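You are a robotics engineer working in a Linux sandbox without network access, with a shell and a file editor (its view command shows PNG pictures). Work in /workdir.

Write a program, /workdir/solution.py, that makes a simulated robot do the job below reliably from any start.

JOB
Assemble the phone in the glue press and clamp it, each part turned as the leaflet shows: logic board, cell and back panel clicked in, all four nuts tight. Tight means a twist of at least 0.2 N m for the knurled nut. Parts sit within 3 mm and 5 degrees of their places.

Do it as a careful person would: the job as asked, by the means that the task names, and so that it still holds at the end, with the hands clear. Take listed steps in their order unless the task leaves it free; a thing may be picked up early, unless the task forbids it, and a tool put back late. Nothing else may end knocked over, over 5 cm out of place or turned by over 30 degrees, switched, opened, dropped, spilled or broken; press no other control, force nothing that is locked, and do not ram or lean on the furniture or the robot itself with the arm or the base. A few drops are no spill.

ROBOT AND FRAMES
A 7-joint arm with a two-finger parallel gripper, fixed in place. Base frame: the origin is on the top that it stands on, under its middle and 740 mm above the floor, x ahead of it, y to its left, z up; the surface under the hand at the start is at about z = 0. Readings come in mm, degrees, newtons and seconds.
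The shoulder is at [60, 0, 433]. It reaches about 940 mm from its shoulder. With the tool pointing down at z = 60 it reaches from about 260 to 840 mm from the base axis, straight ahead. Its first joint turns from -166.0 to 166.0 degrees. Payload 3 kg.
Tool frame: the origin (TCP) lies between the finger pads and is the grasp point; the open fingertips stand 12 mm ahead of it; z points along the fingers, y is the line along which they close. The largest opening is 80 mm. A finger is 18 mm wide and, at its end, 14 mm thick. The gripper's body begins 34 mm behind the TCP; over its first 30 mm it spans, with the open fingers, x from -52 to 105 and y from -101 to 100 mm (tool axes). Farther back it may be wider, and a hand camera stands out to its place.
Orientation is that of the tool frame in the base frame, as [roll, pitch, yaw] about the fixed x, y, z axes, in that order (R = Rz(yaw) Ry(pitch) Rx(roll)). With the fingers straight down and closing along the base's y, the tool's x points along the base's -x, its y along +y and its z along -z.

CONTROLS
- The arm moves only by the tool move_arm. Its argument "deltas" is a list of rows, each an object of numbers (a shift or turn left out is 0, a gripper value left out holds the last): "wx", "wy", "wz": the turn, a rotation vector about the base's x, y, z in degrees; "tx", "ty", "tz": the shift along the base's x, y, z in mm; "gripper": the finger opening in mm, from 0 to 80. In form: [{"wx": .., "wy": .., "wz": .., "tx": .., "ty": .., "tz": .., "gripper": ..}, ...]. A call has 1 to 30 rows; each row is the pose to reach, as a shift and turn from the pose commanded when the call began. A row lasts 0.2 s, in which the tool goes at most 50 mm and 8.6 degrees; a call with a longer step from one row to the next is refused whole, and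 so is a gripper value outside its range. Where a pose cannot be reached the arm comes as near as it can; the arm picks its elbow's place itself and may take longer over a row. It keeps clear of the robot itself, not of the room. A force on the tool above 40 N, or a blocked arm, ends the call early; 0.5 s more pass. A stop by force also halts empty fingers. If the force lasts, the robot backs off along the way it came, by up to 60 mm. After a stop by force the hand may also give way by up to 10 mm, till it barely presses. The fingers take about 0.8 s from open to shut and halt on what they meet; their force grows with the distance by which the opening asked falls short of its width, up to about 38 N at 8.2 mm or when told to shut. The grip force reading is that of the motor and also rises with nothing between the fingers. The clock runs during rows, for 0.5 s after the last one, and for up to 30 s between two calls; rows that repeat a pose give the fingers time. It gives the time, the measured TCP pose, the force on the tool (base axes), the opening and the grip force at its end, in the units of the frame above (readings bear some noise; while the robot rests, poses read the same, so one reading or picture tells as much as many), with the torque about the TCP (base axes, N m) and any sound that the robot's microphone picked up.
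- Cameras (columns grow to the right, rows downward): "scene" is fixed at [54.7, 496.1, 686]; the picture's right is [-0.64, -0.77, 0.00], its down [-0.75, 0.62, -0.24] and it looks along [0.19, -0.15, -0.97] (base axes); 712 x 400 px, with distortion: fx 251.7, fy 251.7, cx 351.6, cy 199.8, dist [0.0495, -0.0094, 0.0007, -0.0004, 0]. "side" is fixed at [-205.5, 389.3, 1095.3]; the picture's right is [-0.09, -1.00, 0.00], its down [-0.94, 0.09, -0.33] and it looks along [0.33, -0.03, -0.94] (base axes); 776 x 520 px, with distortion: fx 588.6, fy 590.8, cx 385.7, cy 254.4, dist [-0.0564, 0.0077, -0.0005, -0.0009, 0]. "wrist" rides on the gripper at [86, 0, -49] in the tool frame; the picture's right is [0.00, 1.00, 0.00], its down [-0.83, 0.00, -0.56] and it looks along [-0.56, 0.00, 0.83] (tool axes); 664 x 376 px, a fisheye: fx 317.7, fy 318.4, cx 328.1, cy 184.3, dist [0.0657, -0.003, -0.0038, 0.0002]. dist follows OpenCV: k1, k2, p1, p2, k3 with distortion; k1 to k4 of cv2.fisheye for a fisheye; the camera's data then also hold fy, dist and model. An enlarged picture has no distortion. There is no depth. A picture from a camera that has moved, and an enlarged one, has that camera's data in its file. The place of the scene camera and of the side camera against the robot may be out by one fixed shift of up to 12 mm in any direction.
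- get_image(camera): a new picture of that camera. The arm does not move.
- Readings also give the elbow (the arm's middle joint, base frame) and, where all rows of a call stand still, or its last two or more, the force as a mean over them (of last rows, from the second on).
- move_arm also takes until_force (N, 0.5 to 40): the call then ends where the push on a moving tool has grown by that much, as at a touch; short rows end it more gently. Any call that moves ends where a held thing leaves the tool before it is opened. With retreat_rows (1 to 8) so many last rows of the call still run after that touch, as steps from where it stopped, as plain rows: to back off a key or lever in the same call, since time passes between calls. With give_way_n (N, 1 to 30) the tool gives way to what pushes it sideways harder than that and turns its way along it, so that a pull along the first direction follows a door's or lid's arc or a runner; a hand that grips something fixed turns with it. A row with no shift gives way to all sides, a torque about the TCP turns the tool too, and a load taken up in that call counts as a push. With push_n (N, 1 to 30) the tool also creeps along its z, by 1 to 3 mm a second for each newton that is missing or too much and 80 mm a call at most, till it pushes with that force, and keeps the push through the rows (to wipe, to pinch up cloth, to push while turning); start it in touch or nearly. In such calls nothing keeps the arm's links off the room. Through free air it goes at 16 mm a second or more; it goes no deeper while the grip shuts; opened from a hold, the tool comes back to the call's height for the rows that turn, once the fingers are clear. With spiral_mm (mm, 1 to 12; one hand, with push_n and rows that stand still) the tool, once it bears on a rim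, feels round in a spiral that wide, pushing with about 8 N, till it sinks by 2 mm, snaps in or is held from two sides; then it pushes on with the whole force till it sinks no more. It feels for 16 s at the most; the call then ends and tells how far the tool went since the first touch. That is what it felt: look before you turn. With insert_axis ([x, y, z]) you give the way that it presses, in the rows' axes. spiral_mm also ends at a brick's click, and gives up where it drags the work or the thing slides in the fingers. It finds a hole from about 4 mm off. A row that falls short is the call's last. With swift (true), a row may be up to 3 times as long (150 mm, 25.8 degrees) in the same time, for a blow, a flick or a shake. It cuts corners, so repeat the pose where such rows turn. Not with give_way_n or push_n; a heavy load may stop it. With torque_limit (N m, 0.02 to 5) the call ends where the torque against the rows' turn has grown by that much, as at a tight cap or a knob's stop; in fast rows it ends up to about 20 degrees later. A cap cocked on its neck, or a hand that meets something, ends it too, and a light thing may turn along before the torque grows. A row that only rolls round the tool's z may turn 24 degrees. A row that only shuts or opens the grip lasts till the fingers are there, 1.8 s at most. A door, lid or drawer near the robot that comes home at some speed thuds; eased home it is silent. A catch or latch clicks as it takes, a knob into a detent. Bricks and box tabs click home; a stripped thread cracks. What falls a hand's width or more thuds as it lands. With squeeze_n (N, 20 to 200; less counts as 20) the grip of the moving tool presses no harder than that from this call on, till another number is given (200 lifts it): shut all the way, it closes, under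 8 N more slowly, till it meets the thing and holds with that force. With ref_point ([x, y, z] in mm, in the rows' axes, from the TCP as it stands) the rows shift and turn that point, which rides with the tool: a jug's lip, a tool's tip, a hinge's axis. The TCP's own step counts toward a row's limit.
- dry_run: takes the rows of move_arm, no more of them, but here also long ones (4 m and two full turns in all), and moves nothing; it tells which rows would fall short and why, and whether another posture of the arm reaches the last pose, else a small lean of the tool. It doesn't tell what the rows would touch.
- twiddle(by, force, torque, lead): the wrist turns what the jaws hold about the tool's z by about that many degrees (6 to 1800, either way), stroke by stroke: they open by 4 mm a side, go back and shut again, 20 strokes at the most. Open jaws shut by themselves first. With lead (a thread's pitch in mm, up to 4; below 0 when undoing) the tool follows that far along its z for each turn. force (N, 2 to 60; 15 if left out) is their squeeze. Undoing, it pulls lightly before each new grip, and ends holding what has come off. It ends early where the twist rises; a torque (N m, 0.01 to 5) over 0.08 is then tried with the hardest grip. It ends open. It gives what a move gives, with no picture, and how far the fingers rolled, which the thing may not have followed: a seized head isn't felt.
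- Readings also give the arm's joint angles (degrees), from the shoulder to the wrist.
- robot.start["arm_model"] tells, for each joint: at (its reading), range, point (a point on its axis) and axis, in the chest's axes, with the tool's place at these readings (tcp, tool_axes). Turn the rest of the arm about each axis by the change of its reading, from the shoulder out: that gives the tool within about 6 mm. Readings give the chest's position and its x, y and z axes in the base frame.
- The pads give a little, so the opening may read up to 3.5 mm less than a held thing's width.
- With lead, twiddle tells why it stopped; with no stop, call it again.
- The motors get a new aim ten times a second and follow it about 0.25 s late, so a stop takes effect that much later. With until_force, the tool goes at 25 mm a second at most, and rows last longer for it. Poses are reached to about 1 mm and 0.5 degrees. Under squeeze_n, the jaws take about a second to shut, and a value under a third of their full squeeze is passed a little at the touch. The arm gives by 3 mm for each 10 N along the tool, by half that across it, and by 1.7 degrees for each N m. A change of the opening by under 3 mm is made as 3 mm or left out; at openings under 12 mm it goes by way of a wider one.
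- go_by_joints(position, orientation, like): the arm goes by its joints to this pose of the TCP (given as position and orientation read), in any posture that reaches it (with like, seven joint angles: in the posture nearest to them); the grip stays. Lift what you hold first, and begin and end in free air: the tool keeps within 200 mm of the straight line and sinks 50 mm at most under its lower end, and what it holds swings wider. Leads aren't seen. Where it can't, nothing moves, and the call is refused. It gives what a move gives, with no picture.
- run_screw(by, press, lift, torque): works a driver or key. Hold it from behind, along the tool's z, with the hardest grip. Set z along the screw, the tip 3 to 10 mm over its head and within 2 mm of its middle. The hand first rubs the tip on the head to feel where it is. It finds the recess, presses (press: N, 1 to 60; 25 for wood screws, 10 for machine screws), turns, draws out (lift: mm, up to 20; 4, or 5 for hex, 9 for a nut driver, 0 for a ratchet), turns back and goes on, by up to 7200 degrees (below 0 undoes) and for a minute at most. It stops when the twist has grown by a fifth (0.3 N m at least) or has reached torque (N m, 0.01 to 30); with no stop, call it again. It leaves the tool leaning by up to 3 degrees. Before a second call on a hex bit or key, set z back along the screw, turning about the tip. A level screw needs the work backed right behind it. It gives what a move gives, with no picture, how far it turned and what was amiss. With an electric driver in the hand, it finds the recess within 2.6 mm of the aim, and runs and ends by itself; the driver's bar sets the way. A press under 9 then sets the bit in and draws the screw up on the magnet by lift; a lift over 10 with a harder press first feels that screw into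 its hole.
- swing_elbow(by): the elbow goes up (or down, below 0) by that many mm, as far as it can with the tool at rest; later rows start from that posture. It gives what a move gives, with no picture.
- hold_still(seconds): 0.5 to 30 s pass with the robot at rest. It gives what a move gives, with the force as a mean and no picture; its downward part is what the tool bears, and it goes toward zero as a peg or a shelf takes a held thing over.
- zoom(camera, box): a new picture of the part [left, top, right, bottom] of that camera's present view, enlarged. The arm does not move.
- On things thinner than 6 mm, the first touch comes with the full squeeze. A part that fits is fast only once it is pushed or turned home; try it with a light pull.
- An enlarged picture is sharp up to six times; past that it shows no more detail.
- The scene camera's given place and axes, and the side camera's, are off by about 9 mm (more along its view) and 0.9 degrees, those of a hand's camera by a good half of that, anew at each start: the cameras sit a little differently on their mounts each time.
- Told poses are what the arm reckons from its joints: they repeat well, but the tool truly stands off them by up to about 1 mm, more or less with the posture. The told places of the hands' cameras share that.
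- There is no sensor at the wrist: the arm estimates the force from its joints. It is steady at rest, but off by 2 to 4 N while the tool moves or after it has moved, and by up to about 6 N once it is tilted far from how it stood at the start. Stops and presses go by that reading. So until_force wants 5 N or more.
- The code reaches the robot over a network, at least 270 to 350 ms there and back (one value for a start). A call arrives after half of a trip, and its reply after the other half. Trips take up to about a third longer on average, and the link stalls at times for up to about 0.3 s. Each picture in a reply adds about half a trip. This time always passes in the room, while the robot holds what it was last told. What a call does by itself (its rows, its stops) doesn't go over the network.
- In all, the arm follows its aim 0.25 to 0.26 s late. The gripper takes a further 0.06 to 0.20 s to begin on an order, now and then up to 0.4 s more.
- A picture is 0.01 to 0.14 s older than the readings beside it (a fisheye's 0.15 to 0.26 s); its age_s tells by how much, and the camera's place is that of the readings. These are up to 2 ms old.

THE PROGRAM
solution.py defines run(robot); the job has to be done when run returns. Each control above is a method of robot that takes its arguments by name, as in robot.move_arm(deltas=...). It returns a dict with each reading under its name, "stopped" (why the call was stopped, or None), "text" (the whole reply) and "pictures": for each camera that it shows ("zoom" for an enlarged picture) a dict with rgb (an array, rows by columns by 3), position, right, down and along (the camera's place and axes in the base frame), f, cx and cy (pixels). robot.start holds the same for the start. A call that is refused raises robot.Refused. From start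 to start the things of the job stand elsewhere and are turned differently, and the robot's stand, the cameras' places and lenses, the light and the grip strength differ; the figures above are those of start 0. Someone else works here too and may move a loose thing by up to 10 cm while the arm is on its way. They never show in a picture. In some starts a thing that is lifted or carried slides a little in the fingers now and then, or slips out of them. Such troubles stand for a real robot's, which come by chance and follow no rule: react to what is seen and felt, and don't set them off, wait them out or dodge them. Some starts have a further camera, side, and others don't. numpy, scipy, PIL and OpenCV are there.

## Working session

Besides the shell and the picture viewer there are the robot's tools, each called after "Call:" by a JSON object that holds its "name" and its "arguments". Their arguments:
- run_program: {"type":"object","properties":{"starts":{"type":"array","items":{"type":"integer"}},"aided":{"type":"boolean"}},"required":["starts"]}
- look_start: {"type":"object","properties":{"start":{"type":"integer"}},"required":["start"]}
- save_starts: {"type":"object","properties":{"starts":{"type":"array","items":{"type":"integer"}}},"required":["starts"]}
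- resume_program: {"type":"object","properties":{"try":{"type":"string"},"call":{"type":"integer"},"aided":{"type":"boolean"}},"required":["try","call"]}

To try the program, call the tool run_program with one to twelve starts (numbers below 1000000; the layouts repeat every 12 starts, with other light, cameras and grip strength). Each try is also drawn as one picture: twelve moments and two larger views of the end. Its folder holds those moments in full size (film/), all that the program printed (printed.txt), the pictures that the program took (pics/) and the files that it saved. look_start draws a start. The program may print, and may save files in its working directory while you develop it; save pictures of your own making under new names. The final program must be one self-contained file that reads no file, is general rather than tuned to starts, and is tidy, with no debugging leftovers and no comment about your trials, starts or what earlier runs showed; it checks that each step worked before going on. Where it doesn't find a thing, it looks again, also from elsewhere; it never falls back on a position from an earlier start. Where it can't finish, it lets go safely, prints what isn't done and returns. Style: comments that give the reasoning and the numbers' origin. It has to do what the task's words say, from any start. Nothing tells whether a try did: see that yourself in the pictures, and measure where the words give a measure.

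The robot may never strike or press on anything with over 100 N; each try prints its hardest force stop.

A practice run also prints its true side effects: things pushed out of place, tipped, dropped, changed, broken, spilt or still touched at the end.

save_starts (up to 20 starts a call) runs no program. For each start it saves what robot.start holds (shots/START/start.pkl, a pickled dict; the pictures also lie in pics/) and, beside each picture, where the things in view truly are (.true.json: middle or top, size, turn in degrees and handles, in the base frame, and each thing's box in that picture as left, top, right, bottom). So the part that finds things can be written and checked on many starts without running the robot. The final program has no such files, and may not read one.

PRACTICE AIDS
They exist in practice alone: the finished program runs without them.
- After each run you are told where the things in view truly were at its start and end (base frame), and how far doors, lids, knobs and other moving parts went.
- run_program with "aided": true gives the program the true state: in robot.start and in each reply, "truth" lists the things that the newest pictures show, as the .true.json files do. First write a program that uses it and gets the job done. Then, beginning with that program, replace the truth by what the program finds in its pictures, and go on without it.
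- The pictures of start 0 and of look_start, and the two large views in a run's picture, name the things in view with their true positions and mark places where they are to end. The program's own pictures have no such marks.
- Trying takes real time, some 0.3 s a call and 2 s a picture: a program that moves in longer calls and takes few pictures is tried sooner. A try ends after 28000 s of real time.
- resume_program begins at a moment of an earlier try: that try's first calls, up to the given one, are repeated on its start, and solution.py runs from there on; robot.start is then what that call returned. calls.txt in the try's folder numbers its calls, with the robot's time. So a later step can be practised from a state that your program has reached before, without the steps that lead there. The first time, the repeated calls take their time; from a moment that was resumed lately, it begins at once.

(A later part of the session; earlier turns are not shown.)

Call:
{"name": "run_program", "arguments": {"starts": [36,37,38,39,40,41,42,43,44,45,46,47], "aided": true}}

```text
start 36: the program ran to its end; ended at 2088 s after 994 calls; force stops 2, the hardest at 40 N; side effects: none; picture: runs/028_start36/film.png
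truly, at the start (base frame, mm): phone chassis middle [252.0, 654.0, 20.0], turned -77.0 degrees; rear camera middle [97.0, 659.0, 18.0], turned -77.0 degrees; buzzer motor middle [111.0, 600.0, 18.0], turned -77.0 degrees; ringer speaker middle [151.0, 671.0, 18.0], turned -77.0 degrees; port board middle [169.0, 614.0, 18.0], turned -77.0 degrees; pressure plate middle [351.0, 190.0, 21.0], turned -90.0 degrees; clamp bar middle [228.0, 230.0, 21.0], turned -90.0 degrees; clamp bar middle [228.0, 160.0, 21.0], turned -90.0 degrees; stop sleeve middle [326.0, -76.0, 12.0], turned 137.0 degrees; stop sleeve middle [296.0, 285.0, 12.0], turned 148.0 degrees; stop sleeve middle [299.0, 123.0, 20.0], turned 136.0 degrees; stop sleeve middle [65.0, 328.0, 12.0], turned 145.0 degrees; logic board middle [86.0, 728.0, 18.0], turned -77.0 degrees; pouch cell middle [79.0, 803.0, 18.0], turned -77.0 degrees; back panel middle [216.0, 809.0, 17.0], turned -77.0 degrees; knurled nut middle [51.0, 241.0, 7.0], turned 12.0 degrees
truly, at the end (base frame, mm): phone chassis middle [231.0, 400.0, 19.0], turned -90.0 degrees; rear camera middle [251.0, 453.0, 20.0], turned -90.0 degrees; buzzer motor middle [251.0, 435.0, 20.0], turned -90.0 degrees; ringer speaker middle [215.0, 349.0, 20.0], turned -90.0 degrees; port board middle [243.0, 349.0, 20.0], turned -90.0 degrees; pressure plate middle [231.0, 400.0, 30.0], turned -90.0 degrees; clamp bar middle [231.0, 438.0, 40.0], turned -90.0 degrees; clamp bar middle [231.0, 363.0, 40.0], turned -90.0 degrees; stop sleeve middle [184.0, 438.0, 24.0], turned 66.0 degrees; stop sleeve middle [278.0, 439.0, 24.0], turned -151.0 degrees; stop sleeve middle [278.0, 362.0, 24.0], turned 9.0 degrees; stop sleeve middle [184.0, 362.0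, 24.0], turned -75.0 degrees; logic board middle [223.0, 443.0, 20.0], turned -90.0 degrees; pouch cell middle [231.0, 392.0, 20.0], turned -90.0 degrees; back panel middle [231.0, 400.0, 24.0], turned -90.0 degrees; knurled nut middle [278.0, 362.0, 52.0], turned -44.0 degrees
nut in its place: the fingers did not shut on it
nut in its place: it is not where it was seen
Done.

start 37: the program ran to its end; ended at 2339 s after 1167 calls; force stops 1, the hardest at 40 N; side effects: none; picture: runs/028_start37/film.png
truly, at the start (base frame, mm): phone chassis middle [682.0, 224.0, 20.0], turned -138.0 degrees; rear camera middle [611.0, 363.0, 18.0], turned -138.0 degrees; buzzer motor middle [567.0, 323.0, 18.0], turned -138.0 degrees; ringer speaker middle [648.0, 322.0, 18.0], turned -138.0 degrees; port board middle [607.0, 278.0, 18.0], turned -138.0 degrees; pressure plate middle [383.0, -114.0, 21.0], turned -135.0 degrees; clamp bar middle [324.0, 2.0, 21.0], turned -135.0 degrees; clamp bar middle [274.0, -48.0, 21.0], turned -135.0 degrees; stop sleeve middle [308.0, -391.0, 12.0], turned -63.0 degrees; stop sleeve middle [324.0, -354.0, 12.0], turned 73.0 degrees; stop sleeve middle [225.0, -216.0, 20.0], turned 83.0 degrees; stop sleeve middle [509.0, -56.0, 12.0], turned 39.0 degrees; logic board middle [667.0, 406.0, 18.0], turned -138.0 degrees; pouch cell middle [729.0, 448.0, 18.0], turned -138.0 degrees; back panel middle [801.0, 331.0, 17.0], turned -138.0 degrees; knurled nut middle [374.0, 216.0, 7.0], turned 47.0 degrees
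truly, at the end (base frame, mm): phone chassis middle [447.0, 120.0, 19.0], turned -135.0 degrees; rear camera middle [498.0, 143.0, 20.0], turned -135.0 degrees; buzzer motor middle [485.0, 131.0, 20.0], turned -135.0 degrees; ringer speaker middle [399.0, 95.0, 20.0], turned -135.0 degrees; port board middle [418.0, 76.0, 20.0], turned -135.0 degrees; pressure plate middle [446.0, 120.0, 30.0], turned -135.0 degrees; clamp bar middle [473.0, 147.0, 40.0], turned -135.0 degrees; clamp bar middle [418.0, 93.0, 40.0], turned -135.0 degrees; stop sleeve middle [386.0, 126.0, 24.0], turned -48.0 degrees; stop sleeve middle [439.0, 181.0, 24.0], turned -18.0 degrees; stop sleeve middle [453.0, 60.0, 24.0], turned 0.0 degrees; stop sleeve middle [507.0, 113.0, 24.0], turned 46.0 degrees; logic board middle [472.0, 156.0, 20.0], turned -135.0 degrees; pouch cell middle [441.0, 114.0, 20.0], turned -135.0 degrees; back panel middle [447.0, 120.0, 24.0], turned -135.0 degrees; knurled nut middle [386.0, 126.0, 52.0], turned 20.0 degrees
cell in its place: it is not where it was seen
pressure plate in its place: it has slipped out of the fingers
pressure plate in its place: it does not go home
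Done.

start 38: the program ran to its end; ended at 2076 s after 1047 calls; force stops 0; side effects: none; picture: runs/028_start38/film.png
truly, at the start (base frame, mm): phone chassis middle [652.0, -318.0, 20.0], turned -174.0 degrees; rear camera middle [675.0, -165.0, 18.0], turned -174.0 degrees; buzzer motor middle [616.0, -171.0, 18.0], turned -174.0 degrees; ringer speaker middle [681.0, -219.0, 18.0], turned -174.0 degrees; port board middle [622.0, -231.0, 18.0], turned -174.0 degrees; pressure plate middle [240.0, -351.0, 21.0], turned 180.0 degrees; clamp bar middle [280.0, -228.0, 21.0], turned 180.0 degrees; clamp bar middle [210.0, -228.0, 21.0], turned 180.0 degrees; stop sleeve middle [391.0, -130.0, 12.0], turned 85.0 degrees; stop sleeve middle [113.0, -368.0, 20.0], turned 128.0 degrees; stop sleeve middle [384.0, -80.0, 12.0], turned 74.0 degrees; stop sleeve middle [193.0, -539.0, 12.0], turned -15.0 degrees; logic board middle [745.0, -162.0, 18.0], turned -174.0 degrees; pouch cell middle [821.0, -164.0, 18.0], turned -174.0 degrees; back panel middle [811.0, -301.0, 17.0], turned -174.0 degrees; knurled nut middle [211.0, -423.0, 7.0], turned 32.0 degrees
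truly, at the end (base frame, mm): phone chassis middle [450.0, -232.0, 19.0], turned 180.0 degrees; rear camera middle [503.0, -251.0, 20.0], turned -179.0 degrees; buzzer motor middle [486.0, -251.0, 20.0], turned -180.0 degrees; ringer speaker middle [400.0, -215.0, 20.0], turned 180.0 degrees; port board middle [400.0, -243.0, 20.0], turned 180.0 degrees; pressure plate middle [449.0, -231.0, 30.0], turned -180.0 degrees; clamp bar middle [488.0, -231.0, 40.0], turned -180.0 degrees; clamp bar middle [411.0, -230.0, 40.0], turned 180.0 degrees; stop sleeve middle [412.0, -185.0, 24.0], turned 94.0 degrees; stop sleeve middle [411.0, -278.0, 24.0], turned 116.0 degrees; stop sleeve middle [488.0, -184.0, 24.0], turned -108.0 degrees; stop sleeve middle [488.0, -278.0, 24.0], turned 86.0 degrees; logic board middle [493.0, -224.0, 20.0], turned -180.0 degrees; pouch cell middle [443.0, -232.0, 20.0], turned -180.0 degrees; back panel middle [450.0, -232.0, 24.0], turned 180.0 degrees; knurled nut middle [488.0, -278.0, 51.0], turned -60.0 degrees
sleeve in its place: no free route was found
Done.

start 39: the program ran to its end; ended at 2024 s after 999 calls; force stops 2, the hardest at 40 N; side effects: none; picture: runs/028_start39/film.png
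truly, at the start (base frame, mm): phone chassis middle [616.0, 286.0, 20.0], turned -146.0 degrees; rear camera middle [567.0, 433.0, 18.0], turned -146.0 degrees; buzzer motor middle [517.0, 400.0, 18.0], turned -146.0 degrees; ringer speaker middle [597.0, 387.0, 18.0], turned -146.0 degrees; port board middle [550.0, 350.0, 18.0], turned -146.0 degrees; pressure plate middle [383.0, -114.0, 21.0], turned -135.0 degrees; clamp bar middle [324.0, 1.0, 21.0], turned -135.0 degrees; clamp bar middle [274.0, -48.0, 21.0], turned -135.0 degrees; stop sleeve middle [349.0, 204.0, 12.0], turned -115.0 degrees; stop sleeve middle [415.0, -351.0, 12.0], turned 114.0 degrees; stop sleeve middle [516.0, -71.0, 12.0], turned 146.0 degrees; stop sleeve middle [221.0, -69.0, 20.0], turned 25.0 degrees; logic board middle [628.0, 467.0, 18.0], turned -146.0 degrees; pouch cell middle [696.0, 500.0, 18.0], turned -146.0 degrees; back panel middle [750.0, 374.0, 17.0], turned -146.0 degrees; knurled nut middle [158.0, -316.0, 7.0], turned 125.0 degrees
truly, at the end (base frame, mm): phone chassis middle [446.0, 120.0, 19.0], turned -135.0 degrees; rear camera middle [498.0, 143.0, 20.0], turned -135.0 degrees; buzzer motor middle [485.0, 130.0, 20.0], turned -135.0 degrees; ringer speaker middle [399.0, 95.0, 20.0], turned -135.0 degrees; port board middle [418.0, 76.0, 20.0], turned -135.0 degrees; pressure plate middle [446.0, 120.0, 30.0], turned -135.0 degrees; clamp bar middle [473.0, 147.0, 40.0], turned -135.0 degrees; clamp bar middle [419.0, 93.0, 40.0], turned -135.0 degrees; stop sleeve middle [440.0, 179.0, 24.0], turned 60.0 degrees; stop sleeve middle [506.0, 113.0, 24.0], turned -132.0 degrees; stop sleeve middle [387.0, 126.0, 24.0], turned 172.0 degrees; stop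 sleeve middle [452.0, 60.0, 24.0], turned -33.0 degrees; logic board middle [471.0, 155.0, 20.0], turned -136.0 degrees; pouch cell middle [441.0, 114.0, 20.0], turned -135.0 degrees; back panel middle [446.0, 120.0, 24.0], turned -135.0 degrees; knurled nut middle [440.0, 180.0, 52.0], turned -67.0 degrees
Done.

start 40: the program ran to its end; ended at 2151 s after 1034 calls; force stops 0; side effects: none; picture: runs/028_start40/film.png
truly, at the start (base frame, mm): phone chassis middle [657.0, -341.0, 20.0], turned -159.0 degrees; rear camera middle [641.0, -186.0, 18.0], turned -159.0 degrees; buzzer motor middle [585.0, -207.0, 18.0], turned -159.0 degrees; ringer speaker middle [660.0, -237.0, 18.0], turned -159.0 degrees; port board middle [606.0, -263.0, 18.0], turned -159.0 degrees; pressure plate middle [161.0, -348.0, 21.0], turned 180.0 degrees; clamp bar middle [202.0, -226.0, 21.0], turned 180.0 degrees; clamp bar middle [132.0, -225.0, 21.0], turned 180.0 degrees; stop sleeve middle [274.0, -124.0, 12.0], turned 56.0 degrees; stop sleeve middle [169.0, -425.0, 12.0], turned -84.0 degrees; stop sleeve middle [413.0, -364.0, 12.0], turned -153.0 degrees; stop sleeve middle [342.0, -418.0, 12.0], turned -36.0 degrees; logic board middle [708.0, -166.0, 18.0], turned -159.0 degrees; pouch cell middle [782.0, -149.0, 18.0], turned -159.0 degrees; back panel middle [806.0, -284.0, 17.0], turned -159.0 degrees; knurled nut middle [213.0, -74.0, 7.0], turned 2.0 degrees
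truly, at the end (base frame, mm): phone chassis middle [400.0, -231.0, 19.0], turned -180.0 degrees; rear camera middle [453.0, -252.0, 20.0], turned 180.0 degrees; buzzer motor middle [435.0, -251.0, 20.0], turned 180.0 degrees; ringer speaker middle [349.0, -215.0, 20.0], turned 180.0 degrees; port board middle [349.0, -243.0, 20.0], turned -179.0 degrees; pressure plate middle [400.0, -232.0, 30.0], turned -180.0 degrees; clamp bar middle [438.0, -231.0, 40.0], turned 180.0 degrees; clamp bar middle [362.0, -230.0, 40.0], turned -180.0 degrees; stop sleeve middle [362.0, -278.0, 24.0], turned 6.0 degrees; stop sleeve middle [438.0, -279.0, 24.0], turned 80.0 degrees; stop sleeve middle [438.0, -184.0, 24.0], turned -115.0 degrees; stop sleeve middle [361.0, -185.0, 24.0], turned -14.0 degrees; logic board middle [443.0, -224.0, 20.0], turned 180.0 degrees; pouch cell middle [393.0, -231.0, 20.0], turned -180.0 degrees; back panel middle [400.0, -231.0, 24.0], turned -180.0 degrees; knurled nut middle [362.0, -278.0, 51.0], turned -98.0 degrees
port board in its place: it has to be taken another way
Done.

start 41: the program ran to its end; ended at 2288 s after 1170 calls; force stops 1, the hardest at 40 N; side effects: none; picture: runs/028_start41/film.png
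truly, at the start (base frame, mm): phone chassis middle [723.0, 246.0, 20.0], turned -114.0 degrees; rear camera middle [602.0, 344.0, 18.0], turned -114.0 degrees; buzzer motor middle [578.0, 289.0, 18.0], turned -114.0 degrees; ringer speaker middle [653.0, 321.0, 18.0], turned -114.0 degrees; port board middle [633.0, 265.0, 18.0], turned -114.0 degrees; pressure plate middle [386.0, -116.0, 21.0], turned -136.0 degrees; clamp bar middle [329.0, 1.0, 21.0], turned -136.0 degrees; clamp bar middle [279.0, -48.0, 21.0], turned -136.0 degrees; stop sleeve middle [396.0, -222.0, 12.0], turned 25.0 degrees; stop sleeve middle [165.0, 48.0, 12.0], turned -55.0 degrees; stop sleeve middle [269.0, -84.0, 20.0], turned 42.0 degrees; stop sleeve middle [289.0, -141.0, 20.0], turned -154.0 degrees; logic board middle [636.0, 406.0, 18.0], turned -114.0 degrees; pouch cell middle [676.0, 470.0, 18.0], turned -114.0 degrees; back panel middle [788.0, 392.0, 17.0], turned -114.0 degrees; knurled nut middle [239.0, 136.0, 7.0], turned -165.0 degrees
truly, at the end (base frame, mm): phone chassis middle [446.0, 120.0, 19.0], turned -135.0 degrees; rear camera middle [497.0, 143.0, 20.0], turned -135.0 degrees; buzzer motor middle [485.0, 131.0, 20.0], turned -134.0 degrees; ringer speaker middle [399.0, 96.0, 20.0], turned -135.0 degrees; port board middle [418.0, 76.0, 20.0], turned -135.0 degrees; pressure plate middle [446.0, 121.0, 30.0], turned -135.0 degrees; clamp bar middle [474.0, 147.0, 40.0], turned -135.0 degrees; clamp bar middle [419.0, 93.0, 40.0], turned -135.0 degrees; stop sleeve middle [506.0, 113.0, 24.0], turned -164.0 degrees; stop sleeve middle [452.0, 60.0, 24.0], turned -81.0 degrees; stop sleeve middle [439.0, 180.0, 24.0], turned -12.0 degrees; stop sleeve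 middle [387.0, 126.0, 24.0], turned 72.0 degrees; logic board middle [471.0, 156.0, 20.0], turned -134.0 degrees; pouch cell middle [441.0, 115.0, 20.0], turned -135.0 degrees; back panel middle [446.0, 120.0, 24.0], turned -135.0 degrees; knurled nut middle [453.0, 60.0, 52.0], turned 174.0 degrees
port board in its place: it does not lie in its seat
sleeve in its place: the fingers met something beside it
sleeve in its place: the fingers met something beside it
sleeve in its place: the fingers met something beside it
nut in its place: the fingers did not shut on it
nut in its place: it is not where it was seen
Done.

start 42: the program ran to its end; ended at 2104 s after 1017 calls; force stops 0; side effects: none; picture: runs/028_start42/film.png
truly, at the start (base frame, mm): phone chassis middle [723.0, 216.0, 20.0], turned -111.0 degrees; rear camera middle [598.0, 307.0, 18.0], turned -111.0 degrees; buzzer motor middle [576.0, 252.0, 18.0], turned -111.0 degrees; ringer speaker middle [649.0, 287.0, 18.0], turned -111.0 degrees; port board middle [632.0, 230.0, 18.0], turned -111.0 degrees; pressure plate middle [380.0, -97.0, 21.0], turned -133.0 degrees; clamp bar middle [317.0, 16.0, 21.0], turned -133.0 degrees; clamp bar middle [269.0, -35.0, 21.0], turned -133.0 degrees; stop sleeve middle [494.0, -50.0, 12.0], turned -67.0 degrees; stop sleeve middle [444.0, -171.0, 12.0], turned -44.0 degrees; stop sleeve middle [476.0, -5.0, 12.0], turned -92.0 degrees; stop sleeve middle [167.0, -271.0, 12.0], turned -39.0 degrees; logic board middle [628.0, 371.0, 18.0], turned -111.0 degrees; pouch cell middle [664.0, 437.0, 18.0], turned -111.0 degrees; back panel middle [781.0, 365.0, 17.0], turned -111.0 degrees; knurled nut middle [282.0, -206.0,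 15.0], turned 157.0 degrees
truly, at the end (base frame, mm): phone chassis middle [446.0, 120.0, 19.0], turned -135.0 degrees; rear camera middle [498.0, 143.0, 20.0], turned -135.0 degrees; buzzer motor middle [486.0, 131.0, 20.0], turned -136.0 degrees; ringer speaker middle [399.0, 96.0, 20.0], turned -134.0 degrees; port board middle [418.0, 77.0, 20.0], turned -135.0 degrees; pressure plate middle [446.0, 120.0, 30.0], turned -135.0 degrees; clamp bar middle [474.0, 147.0, 40.0], turned -135.0 degrees; clamp bar middle [419.0, 94.0, 40.0], turned -135.0 degrees; stop sleeve middle [386.0, 127.0, 24.0], turned 162.0 degrees; stop sleeve middle [452.0, 60.0, 24.0], turned 142.0 degrees; stop sleeve middle [506.0, 114.0, 24.0], turned 102.0 degrees; stop sleeve middle [440.0, 179.0, 24.0], turned 66.0 degrees; logic board middle [472.0, 156.0, 20.0], turned -135.0 degrees; pouch cell middle [441.0, 114.0, 20.0], turned -135.0 degrees; back panel middle [446.0, 120.0, 24.0], turned -135.0 degrees; knurled nut middle [506.0, 113.0, 52.0], turned 169.0 degrees
Done.

start 43: the program ran to its end; ended at 2523 s after 1256 calls; force stops 0; side effects: none; picture: runs/028_start43/film.png
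truly, at the start (base frame, mm): phone chassis middle [369.0, 43.0, 20.0], turned -93.0 degrees; rear camera middle [221.0, 92.0, 18.0], turned -93.0 degrees; buzzer motor middle [218.0, 32.0, 18.0], turned -93.0 degrees; ringer speaker middle [276.0, 89.0, 18.0], turned -93.0 degrees; port board middle [278.0, 28.0, 18.0], turned -93.0 degrees; pressure plate middle [256.0, -460.0, 21.0], turned -105.0 degrees; clamp bar middle [147.0, -390.0, 21.0], turned -105.0 degrees; clamp bar middle [129.0, -458.0, 21.0], turned -105.0 degrees; stop sleeve middle [412.0, -558.0, 12.0], turned 34.0 degrees; stop sleeve middle [392.0, -244.0, 12.0], turned 152.0 degrees; stop sleeve middle [328.0, -296.0, 12.0], turned 104.0 degrees; stop sleeve middle [181.0, -434.0, 20.0], turned 59.0 degrees; logic board middle [230.0, 161.0, 18.0], turned -93.0 degrees; pouch cell middle [245.0, 236.0, 18.0], turned -93.0 degrees; back panel middle [378.0, 203.0, 17.0], turned -93.0 degrees; knurled nut middle [418.0, -705.0, 7.0], turned -102.0 degrees
truly, at the end (base frame, mm): phone chassis middle [231.0, -200.0, 19.0], turned -90.0 degrees; rear camera middle [251.0, -147.0, 20.0], turned -90.0 degrees; buzzer motor middle [251.0, -165.0, 20.0], turned -90.0 degrees; ringer speaker middle [215.0, -250.0, 20.0], turned -90.0 degrees; port board middle [243.0, -250.0, 20.0], turned -91.0 degrees; pressure plate middle [231.0, -199.0, 30.0], turned -90.0 degrees; clamp bar middle [230.0, -162.0, 40.0], turned -90.0 degrees; clamp bar middle [230.0, -238.0, 40.0], turned -90.0 degrees; stop sleeve middle [184.0, -162.0, 24.0], turned -168.0 degrees; stop sleeve middle [184.0, -239.0, 24.0], turned -178.0 degrees; stop sleeve middle [278.0, -163.0, 24.0], turned 152.0 degrees; stop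 sleeve middle [278.0, -239.0, 24.0], turned -161.0 degrees; logic board middle [224.0, -157.0, 20.0], turned -90.0 degrees; pouch cell middle [231.0, -208.0, 20.0], turned -90.0 degrees; back panel middle [231.0, -200.0, 24.0], turned -90.0 degrees; knurled nut middle [184.0, -238.0, 52.0], turned 60.0 degrees
cell in its place: the fingers met something beside it
cell in its place: it is not where it was seen
back panel in its place: it has slipped out of the fingers
back panel in its place: the fingers met something beside it
Done.

start 44: the program ran to its end; ended at 1944 s after 1041 calls; force stops 0; side effects: none; picture: runs/028_start44/film.png
truly, at the start (base frame, mm): phone chassis middle [371.0, 118.0, 20.0], turned -80.0 degrees; rear camera middle [216.0, 133.0, 18.0], turned -80.0 degrees; buzzer motor middle [226.0, 73.0, 18.0], turned -80.0 degrees; ringer speaker middle [271.0, 142.0, 18.0], turned -80.0 degrees; port board middle [285.0, 83.0, 18.0], turned -80.0 degrees; pressure plate middle [241.0, -304.0, 21.0], turned -95.0 degrees; clamp bar middle [122.0, -254.0, 21.0], turned -95.0 degrees; clamp bar middle [116.0, -323.0, 21.0], turned -95.0 degrees; stop sleeve middle [404.0, -514.0, 12.0], turned -70.0 degrees; stop sleeve middle [412.0, -65.0, 12.0], turned -33.0 degrees; stop sleeve middle [497.0, -519.0, 12.0], turned 47.0 degrees; stop sleeve middle [239.0, -388.0, 20.0], turned -140.0 degrees; logic board middle [210.0, 202.0, 18.0], turned -80.0 degrees; pouch cell middle [207.0, 278.0, 18.0], turned -80.0 degrees; back panel middle [344.0, 276.0, 17.0], turned -80.0 degrees; knurled nut middle [318.0, -543.0, 7.0], turned 177.0 degrees
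truly, at the end (base frame, mm): phone chassis middle [231.0, -100.0, 19.0], turned -90.0 degrees; rear camera middle [250.0, -47.0, 20.0], turned -90.0 degrees; buzzer motor middle [250.0, -65.0, 20.0], turned -90.0 degrees; ringer speaker middle [215.0, -150.0, 20.0], turned -90.0 degrees; port board middle [242.0, -150.0, 20.0], turned -91.0 degrees; pressure plate middle [231.0, -100.0, 30.0], turned -90.0 degrees; clamp bar middle [231.0, -61.0, 40.0], turned -90.0 degrees; clamp bar middle [230.0, -138.0, 40.0], turned -90.0 degrees; stop sleeve middle [184.0, -62.0, 24.0], turned -1.0 degrees; stop sleeve middle [279.0, -139.0, 24.0], turned -45.0 degrees; stop sleeve middle [279.0, -62.0, 24.0], turned 75.0 degrees; stop sleeve middle [183.0, -138.0, 24.0], turned -92.0 degrees; logic board middle [223.0, -57.0, 20.0], turned -90.0 degrees; pouch cell middle [231.0, -107.0, 20.0], turned -90.0 degrees; back panel middle [231.0, -100.0, 24.0], turned -90.0 degrees; knurled nut middle [278.0, -138.0, 58.0], turned -106.0 degrees
chassis in its place: it has to be taken another way
chassis in its place: it has to be taken another way
nut in its place: it has to be taken another way
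nut tight: the hand has no room there
nut tight: the hand has no room there
nut tight: the hand has no room there
nut tight: the hand has no room there
nut tight: the hand has no room there
nut tight: the hand has no room there
nut tight: the hand has no room there
nut tight: the hand has no room there
nut tight: the hand has no room there
nut tight: the hand has no room there
nut tight: the hand has no room there
nut tight: the hand has no room there
nut tight: the hand has no room there
nut tight: the hand has no room there
nut tight: the hand has no room there
nut tight: the hand has no room there
gave up on: nut tight
Not done: nut tight, nut tight, nut tight, nut tight, nut tight, nut tight

start 45: the program ran to its end; ended at 2105 s after 1016 calls; force stops 1, the hardest at 40 N; side effects: none; picture: runs/028_start45/film.png
truly, at the start (base frame, mm): phone chassis middle [713.0, -267.0, 20.0], turned -166.0 degrees; rear camera middle [716.0, -112.0, 18.0], turned -166.0 degrees; buzzer motor middle [658.0, -126.0, 18.0], turned -166.0 degrees; ringer speaker middle [729.0, -165.0, 18.0], turned -166.0 degrees; port board middle [672.0, -184.0, 18.0], turned -166.0 degrees; pressure plate middle [240.0, -351.0, 21.0], turned 180.0 degrees; clamp bar middle [280.0, -228.0, 21.0], turned 180.0 degrees; clamp bar middle [210.0, -228.0, 21.0], turned 180.0 degrees; stop sleeve middle [466.0, -385.0, 12.0], turned -150.0 degrees; stop sleeve middle [495.0, -83.0, 12.0], turned 56.0 degrees; stop sleeve middle [-36.0, -203.0, 12.0], turned 164.0 degrees; stop sleeve middle [515.0, -350.0, 12.0], turned -122.0 degrees; logic board middle [785.0, -100.0, 18.0], turned -166.0 degrees; pouch cell middle [860.0, -92.0, 18.0], turned -166.0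 degrees; back panel middle [868.0, -229.0, 17.0], turned -166.0 degrees; knurled nut middle [18.0, -520.0, 7.0], turned -76.0 degrees
truly, at the end (base frame, mm): phone chassis middle [450.0, -232.0, 19.0], turned 180.0 degrees; rear camera middle [503.0, -251.0, 20.0], turned 180.0 degrees; buzzer motor middle [486.0, -251.0, 20.0], turned 180.0 degrees; ringer speaker middle [400.0, -215.0, 20.0], turned -180.0 degrees; port board middle [400.0, -243.0, 20.0], turned 179.0 degrees; pressure plate middle [450.0, -231.0, 30.0], turned -180.0 degrees; clamp bar middle [489.0, -231.0, 40.0], turned 180.0 degrees; clamp bar middle [412.0, -231.0, 40.0], turned 180.0 degrees; stop sleeve middle [411.0, -184.0, 24.0], turned 55.0 degrees; stop sleeve middle [488.0, -278.0, 24.0], turned -12.0 degrees; stop sleeve middle [412.0, -279.0, 24.0], turned -164.0 degrees; stop sleeve middle [488.0, -184.0, 24.0], turned -82.0 degrees; logic board middle [493.0, -224.0, 20.0], turned -179.0 degrees; pouch cell middle [443.0, -232.0, 20.0], turned -180.0 degrees; back panel middle [450.0, -232.0, 24.0], turned 180.0 degrees; knurled nut middle [412.0, -184.0, 51.0], turned 125.0 degrees
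chassis in its place: it has slipped out of the fingers
chassis in its place: it has slipped out of the fingers
Done.

start 46: the program ran to its end; ended at 2221 s after 1086 calls; force stops 0; side effects: none; picture: runs/028_start46/film.png
truly, at the start (base frame, mm): phone chassis middle [646.0, -262.0, 20.0], turned 177.0 degrees; rear camera middle [692.0, -114.0, 18.0], turned 177.0 degrees; buzzer motor middle [633.0, -112.0, 18.0], turned 177.0 degrees; ringer speaker middle [690.0, -169.0, 18.0], turned 177.0 degrees; port board middle [630.0, -171.0, 18.0], turned 177.0 degrees; pressure plate middle [200.0, -338.0, 21.0], turned 178.0 degrees; clamp bar middle [244.0, -216.0, 21.0], turned 178.0 degrees; clamp bar middle [174.0, -214.0, 21.0], turned 178.0 degrees; stop sleeve middle [342.0, -329.0, 12.0], turned 112.0 degrees; stop sleeve middle [337.0, -286.0, 12.0], turned 37.0 degrees; stop sleeve middle [379.0, -377.0, 12.0], turned 62.0 degrees; stop sleeve middle [133.0, -195.0, 20.0], turned 44.0 degrees; logic board middle [762.0, -123.0, 18.0], turned 177.0 degrees; pouch cell middle [837.0, -136.0, 18.0], turned 177.0 degrees; back panel middle [805.0, -270.0, 17.0], turned 177.0 degrees; knurled nut middle [295.0, -81.0, 7.0], turned -39.0 degrees
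truly, at the end (base frame, mm): phone chassis middle [450.0, -231.0, 19.0], turned 180.0 degrees; rear camera middle [504.0, -251.0, 20.0], turned 180.0 degrees; buzzer motor middle [486.0, -252.0, 20.0], turned -179.0 degrees; ringer speaker middle [399.0, -215.0, 20.0], turned 180.0 degrees; port board middle [400.0, -243.0, 20.0], turned 180.0 degrees; pressure plate middle [451.0, -231.0, 30.0], turned 180.0 degrees; clamp bar middle [489.0, -231.0, 40.0], turned 180.0 degrees; clamp bar middle [413.0, -230.0, 40.0], turned 180.0 degrees; stop sleeve middle [488.0, -278.0, 24.0], turned 111.0 degrees; stop sleeve middle [488.0, -184.0, 24.0], turned -44.0 degrees; stop sleeve middle [412.0, -183.0, 24.0], turned 93.0 degrees; stop sleeve middle [413.0, -278.0, 24.0], turned 26.0 degrees; logic board middle [493.0, -224.0, 20.0], turned -180.0 degrees; pouch cell middle [443.0, -231.0, 20.0], turned 180.0 degrees; back panel middle [450.0, -231.0, 24.0], turned 180.0 degrees; knurled nut middle [488.0, -184.0, 52.0], turned 105.0 degrees
nut in its place: it does not go into its seat
Done.

start 47: the program ran to its end; ended at 2323 s after 1136 calls; force stops 2, the hardest at 40 N; side effects: none; picture: runs/028_start47/film.png
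truly, at the start (base frame, mm): phone chassis middle [608.0, 250.0, 20.0], turned -135.0 degrees; rear camera middle [530.0, 385.0, 18.0], turned -135.0 degrees; buzzer motor middle [488.0, 342.0, 18.0], turned -135.0 degrees; ringer speaker middle [569.0, 346.0, 18.0], turned -135.0 degrees; port board middle [530.0, 300.0, 18.0], turned -135.0 degrees; pressure plate middle [383.0, -114.0, 21.0], turned -135.0 degrees; clamp bar middle [324.0, 2.0, 21.0], turned -135.0 degrees; clamp bar middle [274.0, -48.0, 21.0], turned -135.0 degrees; stop sleeve middle [313.0, 144.0, 12.0], turned -78.0 degrees; stop sleeve middle [404.0, -166.0, 12.0], turned 12.0 degrees; stop sleeve middle [523.0, 3.0, 12.0], turned 21.0 degrees; stop sleeve middle [315.0, 60.0, 20.0], turned -103.0 degrees; logic board middle [583.0, 431.0, 18.0], turned -135.0 degrees; pouch cell middle [643.0, 477.0, 18.0], turned -135.0 degrees; back panel middle [721.0, 363.0, 17.0], turned -135.0 degrees; knurled nut middle [276.0, -290.0, 8.0], turned -54.0 degrees
truly, at the end (base frame, mm): phone chassis middle [446.0, 120.0, 19.0], turned -135.0 degrees; rear camera middle [497.0, 143.0, 20.0], turned -135.0 degrees; ringer speaker middle [399.0, 95.0, 20.0], turned -135.0 degrees; port board middle [419.0, 76.0, 20.0], turned -135.0 degrees; pressure plate middle [447.0, 120.0, 30.0], turned -135.0 degrees; clamp bar middle [473.0, 147.0, 40.0], turned -135.0 degrees; clamp bar middle [419.0, 94.0, 40.0], turned -135.0 degrees; stop sleeve middle [386.0, 126.0, 24.0], turned 57.0 degrees; stop sleeve middle [453.0, 60.0, 24.0], turned -163.0 degrees; stop sleeve middle [506.0, 113.0, 24.0], turned 48.0 degrees; stop sleeve middle [440.0, 180.0, 24.0], turned 14.0 degrees; logic board middle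 [471.0, 156.0, 20.0], turned -135.0 degrees; pouch cell middle [441.0, 114.0, 20.0], turned -135.0 degrees; back panel middle [446.0, 120.0, 24.0], turned -135.0 degrees; knurled nut middle [506.0, 113.0, 52.0], turned 142.0 degrees; knurled nut middle [386.0, 126.0, 52.0], turned -154.0 degrees
nut in its place: the fingers did not shut on it
nut in its place: it is not where it was seen
nut in its place: it does not lie in its seat
nut in its place: it has to be taken another way
nut in its place: it is not where it was seen
Done.
```

```bash
cd /workdir; python3 dev/sum.py 028 | grep -v "REFUSED" | cut -c1-150 | awk '!(/hover raised|tighten raised/ && seen[$3]++>1)'; grep -c REFUSED runs/028*/log.txt | tr '\n' ' '
```

```text
# 028_start36  993   2086 == done nut tight real 3008 cpu 202
    172  speaker ! move_arm stopped in row 13: the force on the tool passed its limit at 40 N (the readings are from after the stop); the comm
    173  speaker ! move_arm stopped in row 4: the force on the tool passed its limit at 40 N (the readings are from after the stop); the comma
    560  nut ! grasp raised Trouble('the fingers did not shut on it')
    571  nut seek nut [525.9   98.44   1.31]
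    584  nut seek -> FOUND [522.  34.   7.] 1 TRUE [ 51 241   7] t0 y12 sup[0.6, 0.58, 0.76]/156 sure 0.00 [24s]
   turns [2223, 2215, 2220, 2205, 2252, 2267, 2267, 2245] snaps 3
# 028_start37 1166   2337 == done nut tight real 3589 cpu 237
    166  speaker ! move_arm stopped in row 13: the force on the tool passed its limit at 40 N (the readings are from after the stop); the comm
    241  cell ! take raised Trouble('it is not where it was seen')
    243  cell seek cell [722.85 444.03  16.24]
    247  cell seek -> FOUND [728. 449.  18.] 1 TRUE [729 448  18] t0 y-138 sup[0.84, 0.85, 0.73]/26 sure 0.00 [8s]
    327  pressur ! go_by_joints the held thing left the tool; the commanded pose is now the measured one  [444.4 119.2  82.2] [-1.4  1.1 -2.3]
    327  pressur ! put raised Trouble('it has slipped out of the fingers')
    328  pressur seek pressure plate [444.96 118.21  66.77]
    332  pressur seek -> FOUND [444. 121.  33.] 5 TRUE [445 121  33] t5 y-133 sup[0.81, 0.81, 0.88]/26 sure 0.00 [9s]
    348  pressur rub 0
    365  pressur rub 1
    382  pressur rub 2
    399  pressur rub 3
    416  pressur rub 4
    433  pressur rub 5
    450  pressur rub 6
    467  pressur rub 7
    481  pressur seek pressure plate [445.49 119.91  24.97]
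    485  pressur seek -> FOUND [445. 121.  32.] 5 TRUE [446 120  32] t5 y-133 sup[0.77, 0.77, 0.88]/26 sure 0.00 [8s]
    805  nut measure_hold -> True [805] [ 0.65 -2.24  0.72 -0.02  0.53 -0.  ] sup[0.7]/1 sure 0.00
   turns [2249, 2187, 2328, 2239, 2329, 2404, 2361, 2271] snaps 3
# 028_start38 1046   2074 == done nut tight real 3127 cpu 199
    131  buzzer rub 0
    367  sleeve ! take raised Trouble('no free route was found')
   turns [2266, 2291, 2219, 2210, 2767, 2445, 2278, 2428] snaps 3
# 028_start39  998   2022 == done nut tight real 3035 cpu 181
    734  nut ! move_arm stopped in row 1: the force on the tool passed its limit at 40 N (the readings are from after the stop); the comma
    742  nut ! move_arm stopped in row 1: the force on the tool passed its limit at 40 N (the readings are from after the stop); the comma
   turns [2192, 2797, 2272, 2220, 2220, 2917, 2643, 2405] snaps 3
# 028_start40 1033   2149 == done nut tight real 3158 cpu 206
    170  port bo measure_hold -> True [170] [-0.03 -4.73  4.44 -3.14  1.53  2.87] sup[0.35, 0.59]/2 sure 0.00
    170  port bo set_aside
   turns [2796, 2223, 2208, 2249, 2801, 2250, 2229, 2754] snaps 3
# 028_start41 1169   2286 == done nut tight real 3409 cpu 232
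     99  camera rub 0
    126  buzzer measure_hold -> True [126] [-0.4   0.96  0.11 -4.71  0.41  0.55] sup[0.76]/1 sure 0.00
    151  buzzer rub 0
    198  speaker ! move_arm stopped in row 13: the force on the tool passed its limit at 40 N (the readings are from after the stop); the comm
    230  port bo inspect -> [230] None sup[0.42]/1 sure 0.39
    234  port bo inspect -> [232, 234] None sup[0.41, 0.44, 0.53]/13 sure 0.48 [6s]
    236  port bo seek port board [418.22  75.25  18.73]
    240  port bo seek -> FOUND [419.  77.  23.] 12 TRUE [420  77  22] t10 y-135 sup[0.82, 0.83, 0.57]/26 sure 0.00 [11s]
    256  port bo rub 0
    325  cell measure_hold -> True [325] [ 2.09 -0.32 -0.22  0.09 -0.1   0.13] sup[0.68, 0.8]/2 sure 0.00
    539  sleeve ! move_arm  ["out of reach, approached as far as the arm can: row 1 (row 1: the arm would meet the robot's body; short by 11"
    540  sleeve ! move_arm  ["out of reach, approached as far as the arm can: row 1 (row 1: the arm would meet the robot's body; short by 3."
    541  sleeve ! move_arm  ["out of reach, approached as far as the arm can: row 3 (row 3: the arm would meet the robot's body; short by 4."
    542  sleeve ! grasp raised Trouble('the fingers met something beside it')
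    550  sleeve ! move_arm  ["out of reach, approached as far as the arm can: row 1 (row 1: the arm would meet the robot's body; short by 7."
    551  sleeve ! move_arm  ["out of reach, approached as far as the arm can: row 1 (row 1: the arm would meet the robot's body; short by 3."
    552  sleeve ! move_arm  ["out of reach, approached as far as the arm can: row 3 (row 3: the arm would meet the robot's body; short by 4."
    553  sleeve ! grasp raised Trouble('the fingers met something beside it')
    561  sleeve ! move_arm  ["out of reach, approached as far as the arm can: row 1 (row 1: the arm would meet the robot's body; short by 9."
    562  sleeve ! move_arm  ["out of reach, approached as far as the arm can: row 2 (row 2: the arm would meet the robot's body; short by 6."
    563  sleeve ! move_arm  ["out of reach, approached as far as the arm can: row 2 (row 2: the arm would meet the robot's body; short by 3."
    564  sleeve ! grasp raised Trouble('the fingers met something beside it')
    736  nut ! grasp raised Trouble('the fingers did not shut on it')
    745  nut seek nut [237.95 135.91   1.07]
    757  nut seek -> FOUND [193.  86.   8.] 0 TRUE [194  86   7] t0 y-164 sup[0.56, 0.57, 0.73]/78 sure 0.00 [21s]
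   turns [2327, 2222, 2234, 2293, 2461, 2253, 2357, 2334] snaps 3
# 028_start42 1016   2102 == done nut tight real 3191 cpu 183
   turns [2368, 2404, 2326, 2209, 2554, 2854, 2340, 2522] snaps 3
# 028_start43 1255   2521 == done nut tight real 3881 cpu 245
    169  speaker rub 0
    186  speaker rub 1
    203  speaker rub 2
    308  cell ! grasp raised Trouble('the fingers met something beside it')
    319  cell seek cell [243.22 225.56  -7.87]
    323  cell seek -> FOUND [245. 235.  17.] 4 TRUE [245 236  18] t0 y-93 sup[0.75, 0.92, 0.8]/26 sure 0.00 [8s]
    403  back pa ! move_arm stopped in row 5: the held thing left the tool; the commanded pose is now the measured one  [ 230.1 -211.2   75.6]
    403  back pa ! put raised Trouble('it has slipped out of the fingers')
    405  back pa seek back panel [ 229.88 -199.18   66.26]
    409  back pa seek -> FOUND [ 229. -212.   28.] 3 TRUE [ 230 -211   28] t3 y91 sup[0.96, 0.96, 0.85]/26 sure 0.00 [8s]
    427  back pa ! grasp raised Trouble('the fingers met something beside it')
    429  back pa seek back panel [ 229.01 -211.58   27.61]
    433  back pa seek -> FOUND [ 229. -211.   28.] 3 TRUE [ 230 -211   28] t3 y91 sup[0.94, 0.94, 0.83]/26 sure 0.00 [11s]
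   turns [2252, 2480, 2562, 2227, 2834, 2493, 2756, 2453] snaps 3
# 028_start44 1028   1938 ! tighten raised Trouble('the hand has no room there')
     47  chassis set_aside
    460  sleeve measure_hold -> True [460] [ 2.16  0.15 -0.23  0.23 -1.92 -0.  ] sup[0.8]/1 sure 0.00
    626  nut measure_hold -> True [626] [-3.93 -0.22  0.31  0.24  0.06  0.  ] sup[0.21, 0.6]/2 sure 0.00
    654  nut set_aside
    983  nut ! tighten raised Trouble('the hand has no room there')
   turns [2804, 2744] snaps 3
# 028_start45 1015   2103 == done nut tight real 2983 cpu 184
     46  chassis ! go_by_joints the held thing left the tool; the commanded pose is now the measured one  [ 623.7 -252.2   95.1] [-0.5  1.1 -0
     46  chassis ! put raised Trouble('it has slipped out of the fingers')
     48  chassis seek chassis [ 623.91 -253.12   80.08]
     52  chassis seek -> FOUND [ 639. -261.   15.] 11 TRUE [ 640 -260   15] t11 y-165 sup[0.97, 0.97, 0.7]/26 sure 0.00 [10s]
     62  chassis ! move_arm stopped in row 7: the held thing left the tool; the commanded pose is now the measured one  [ 636.4 -260.9   81.9]
     62  chassis ! grasp raised Trouble('it has slipped out of the fingers')
     64  chassis seek chassis [ 639.2  -261.04   66.75]
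     68  chassis seek -> FOUND [ 636. -261.   15.] 10 TRUE [ 636 -260   15] t10 y-164 sup[0.74, 0.73, 0.66]/26 sure 0.00 [11s]
    186  speaker ! move_arm stopped in row 4: the force on the tool passed its limit at 40 N (the readings are from after the stop); the comma
   turns [2240, 2492, 2231, 2235, 2476, 2778, 2276, 2365] snaps 3
# 028_start46 1085   2219 == done nut tight real 3397 cpu 182
    624  nut measure_hold -> True [624] [-0.31  0.09 -0.35 -1.36 -3.73  0.04] sup[0.52, 0.67]/2 sure 0.00
    662  nut ! put raised Trouble('it does not go into its seat')
   turns [2621, 2235, 2243, 2269, 2662, 2290, 2760, 2278] snaps 3
# 028_start47 1134   2321 == done nut tight real 3639 cpu 273
    171  speaker ! move_arm stopped in row 13: the force on the tool passed its limit at 40 N (the readings are from after the stop); the comm
    583  nut ! grasp raised Trouble('the fingers did not shut on it')
    594  nut seek nut [ 344.83 -332.94    1.16]
    606  nut seek -> FOUND [ 314. -408.    8.] 0 TRUE [506 113  58] t0 y171 sup[0.59, 0.58, 0.81]/78 sure 0.00 [10s]
    681  nut measure_hold -> True [681] [-7.09  4.87 -0.83 -0.06  0.13 -0.  ] sup[0.47, 0.62]/2 sure 0.00
    693  nut inspect -> [693] None sup[0.17]/1 sure 0.04
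    697  nut inspect -> [695, 697] None sup[0.2, 0.23]/2 sure 0.06
    699  nut seek nut [452.3   59.11  51.52]
    711  nut seek -> FOUND [503. -54.   8.] 180 TRUE [506 113  58] t0 y171 sup[0.71, 0.72, 0.74]/104 sure 0.00 [30s]
    722  nut set_aside
    731  nut seek nut [ 272.08 -442.07   13.4 ]
    735  nut seek -> FOUND [ 271. -433.   13.] 89 TRUE [506 113  58] t0 y171 sup[0.39, 0.37, 0.62]/26 sure 0.00 [5s]
    740  nut ! take raised Trouble('it is not where it was seen')
    742  nut seek nut [ 268.38 -440.17    8.57]
    746  nut seek -> FOUND [ 271. -432.   13.] 95 TRUE [506 113  58] t0 y171 sup[0.42, 0.38, 0.47]/26 sure 0.00 [7s]
    761  nut measure_hold -> True [761] [ 0.33  2.06  0.28  4.63 -1.52 -0.06] sup[0.41, 0.6]/2 sure 0.00
    902  nut ! move_arm stopped in row 1: the force on the tool passed its limit at 40 N (the readings are from after the stop); the comma
   turns [2258, 2216, 2181, 2183, 2267, 2446, 2210, 2547] snaps 3
runs/028_start36/log.txt:0 runs/028_start37/log.txt:0 runs/028_start38/log.txt:0 runs/028_start39/log.txt:0 runs/028_start40/log.txt:0 runs/028_start41/log.txt:0 runs/028_start42/log.txt:0 runs/028_start43/log.txt:0 runs/028_start44/log.txt:10 runs/028_start45/log.txt:0 runs/028_start46/log.txt:0 runs/028_start47/log.txt:1 
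```

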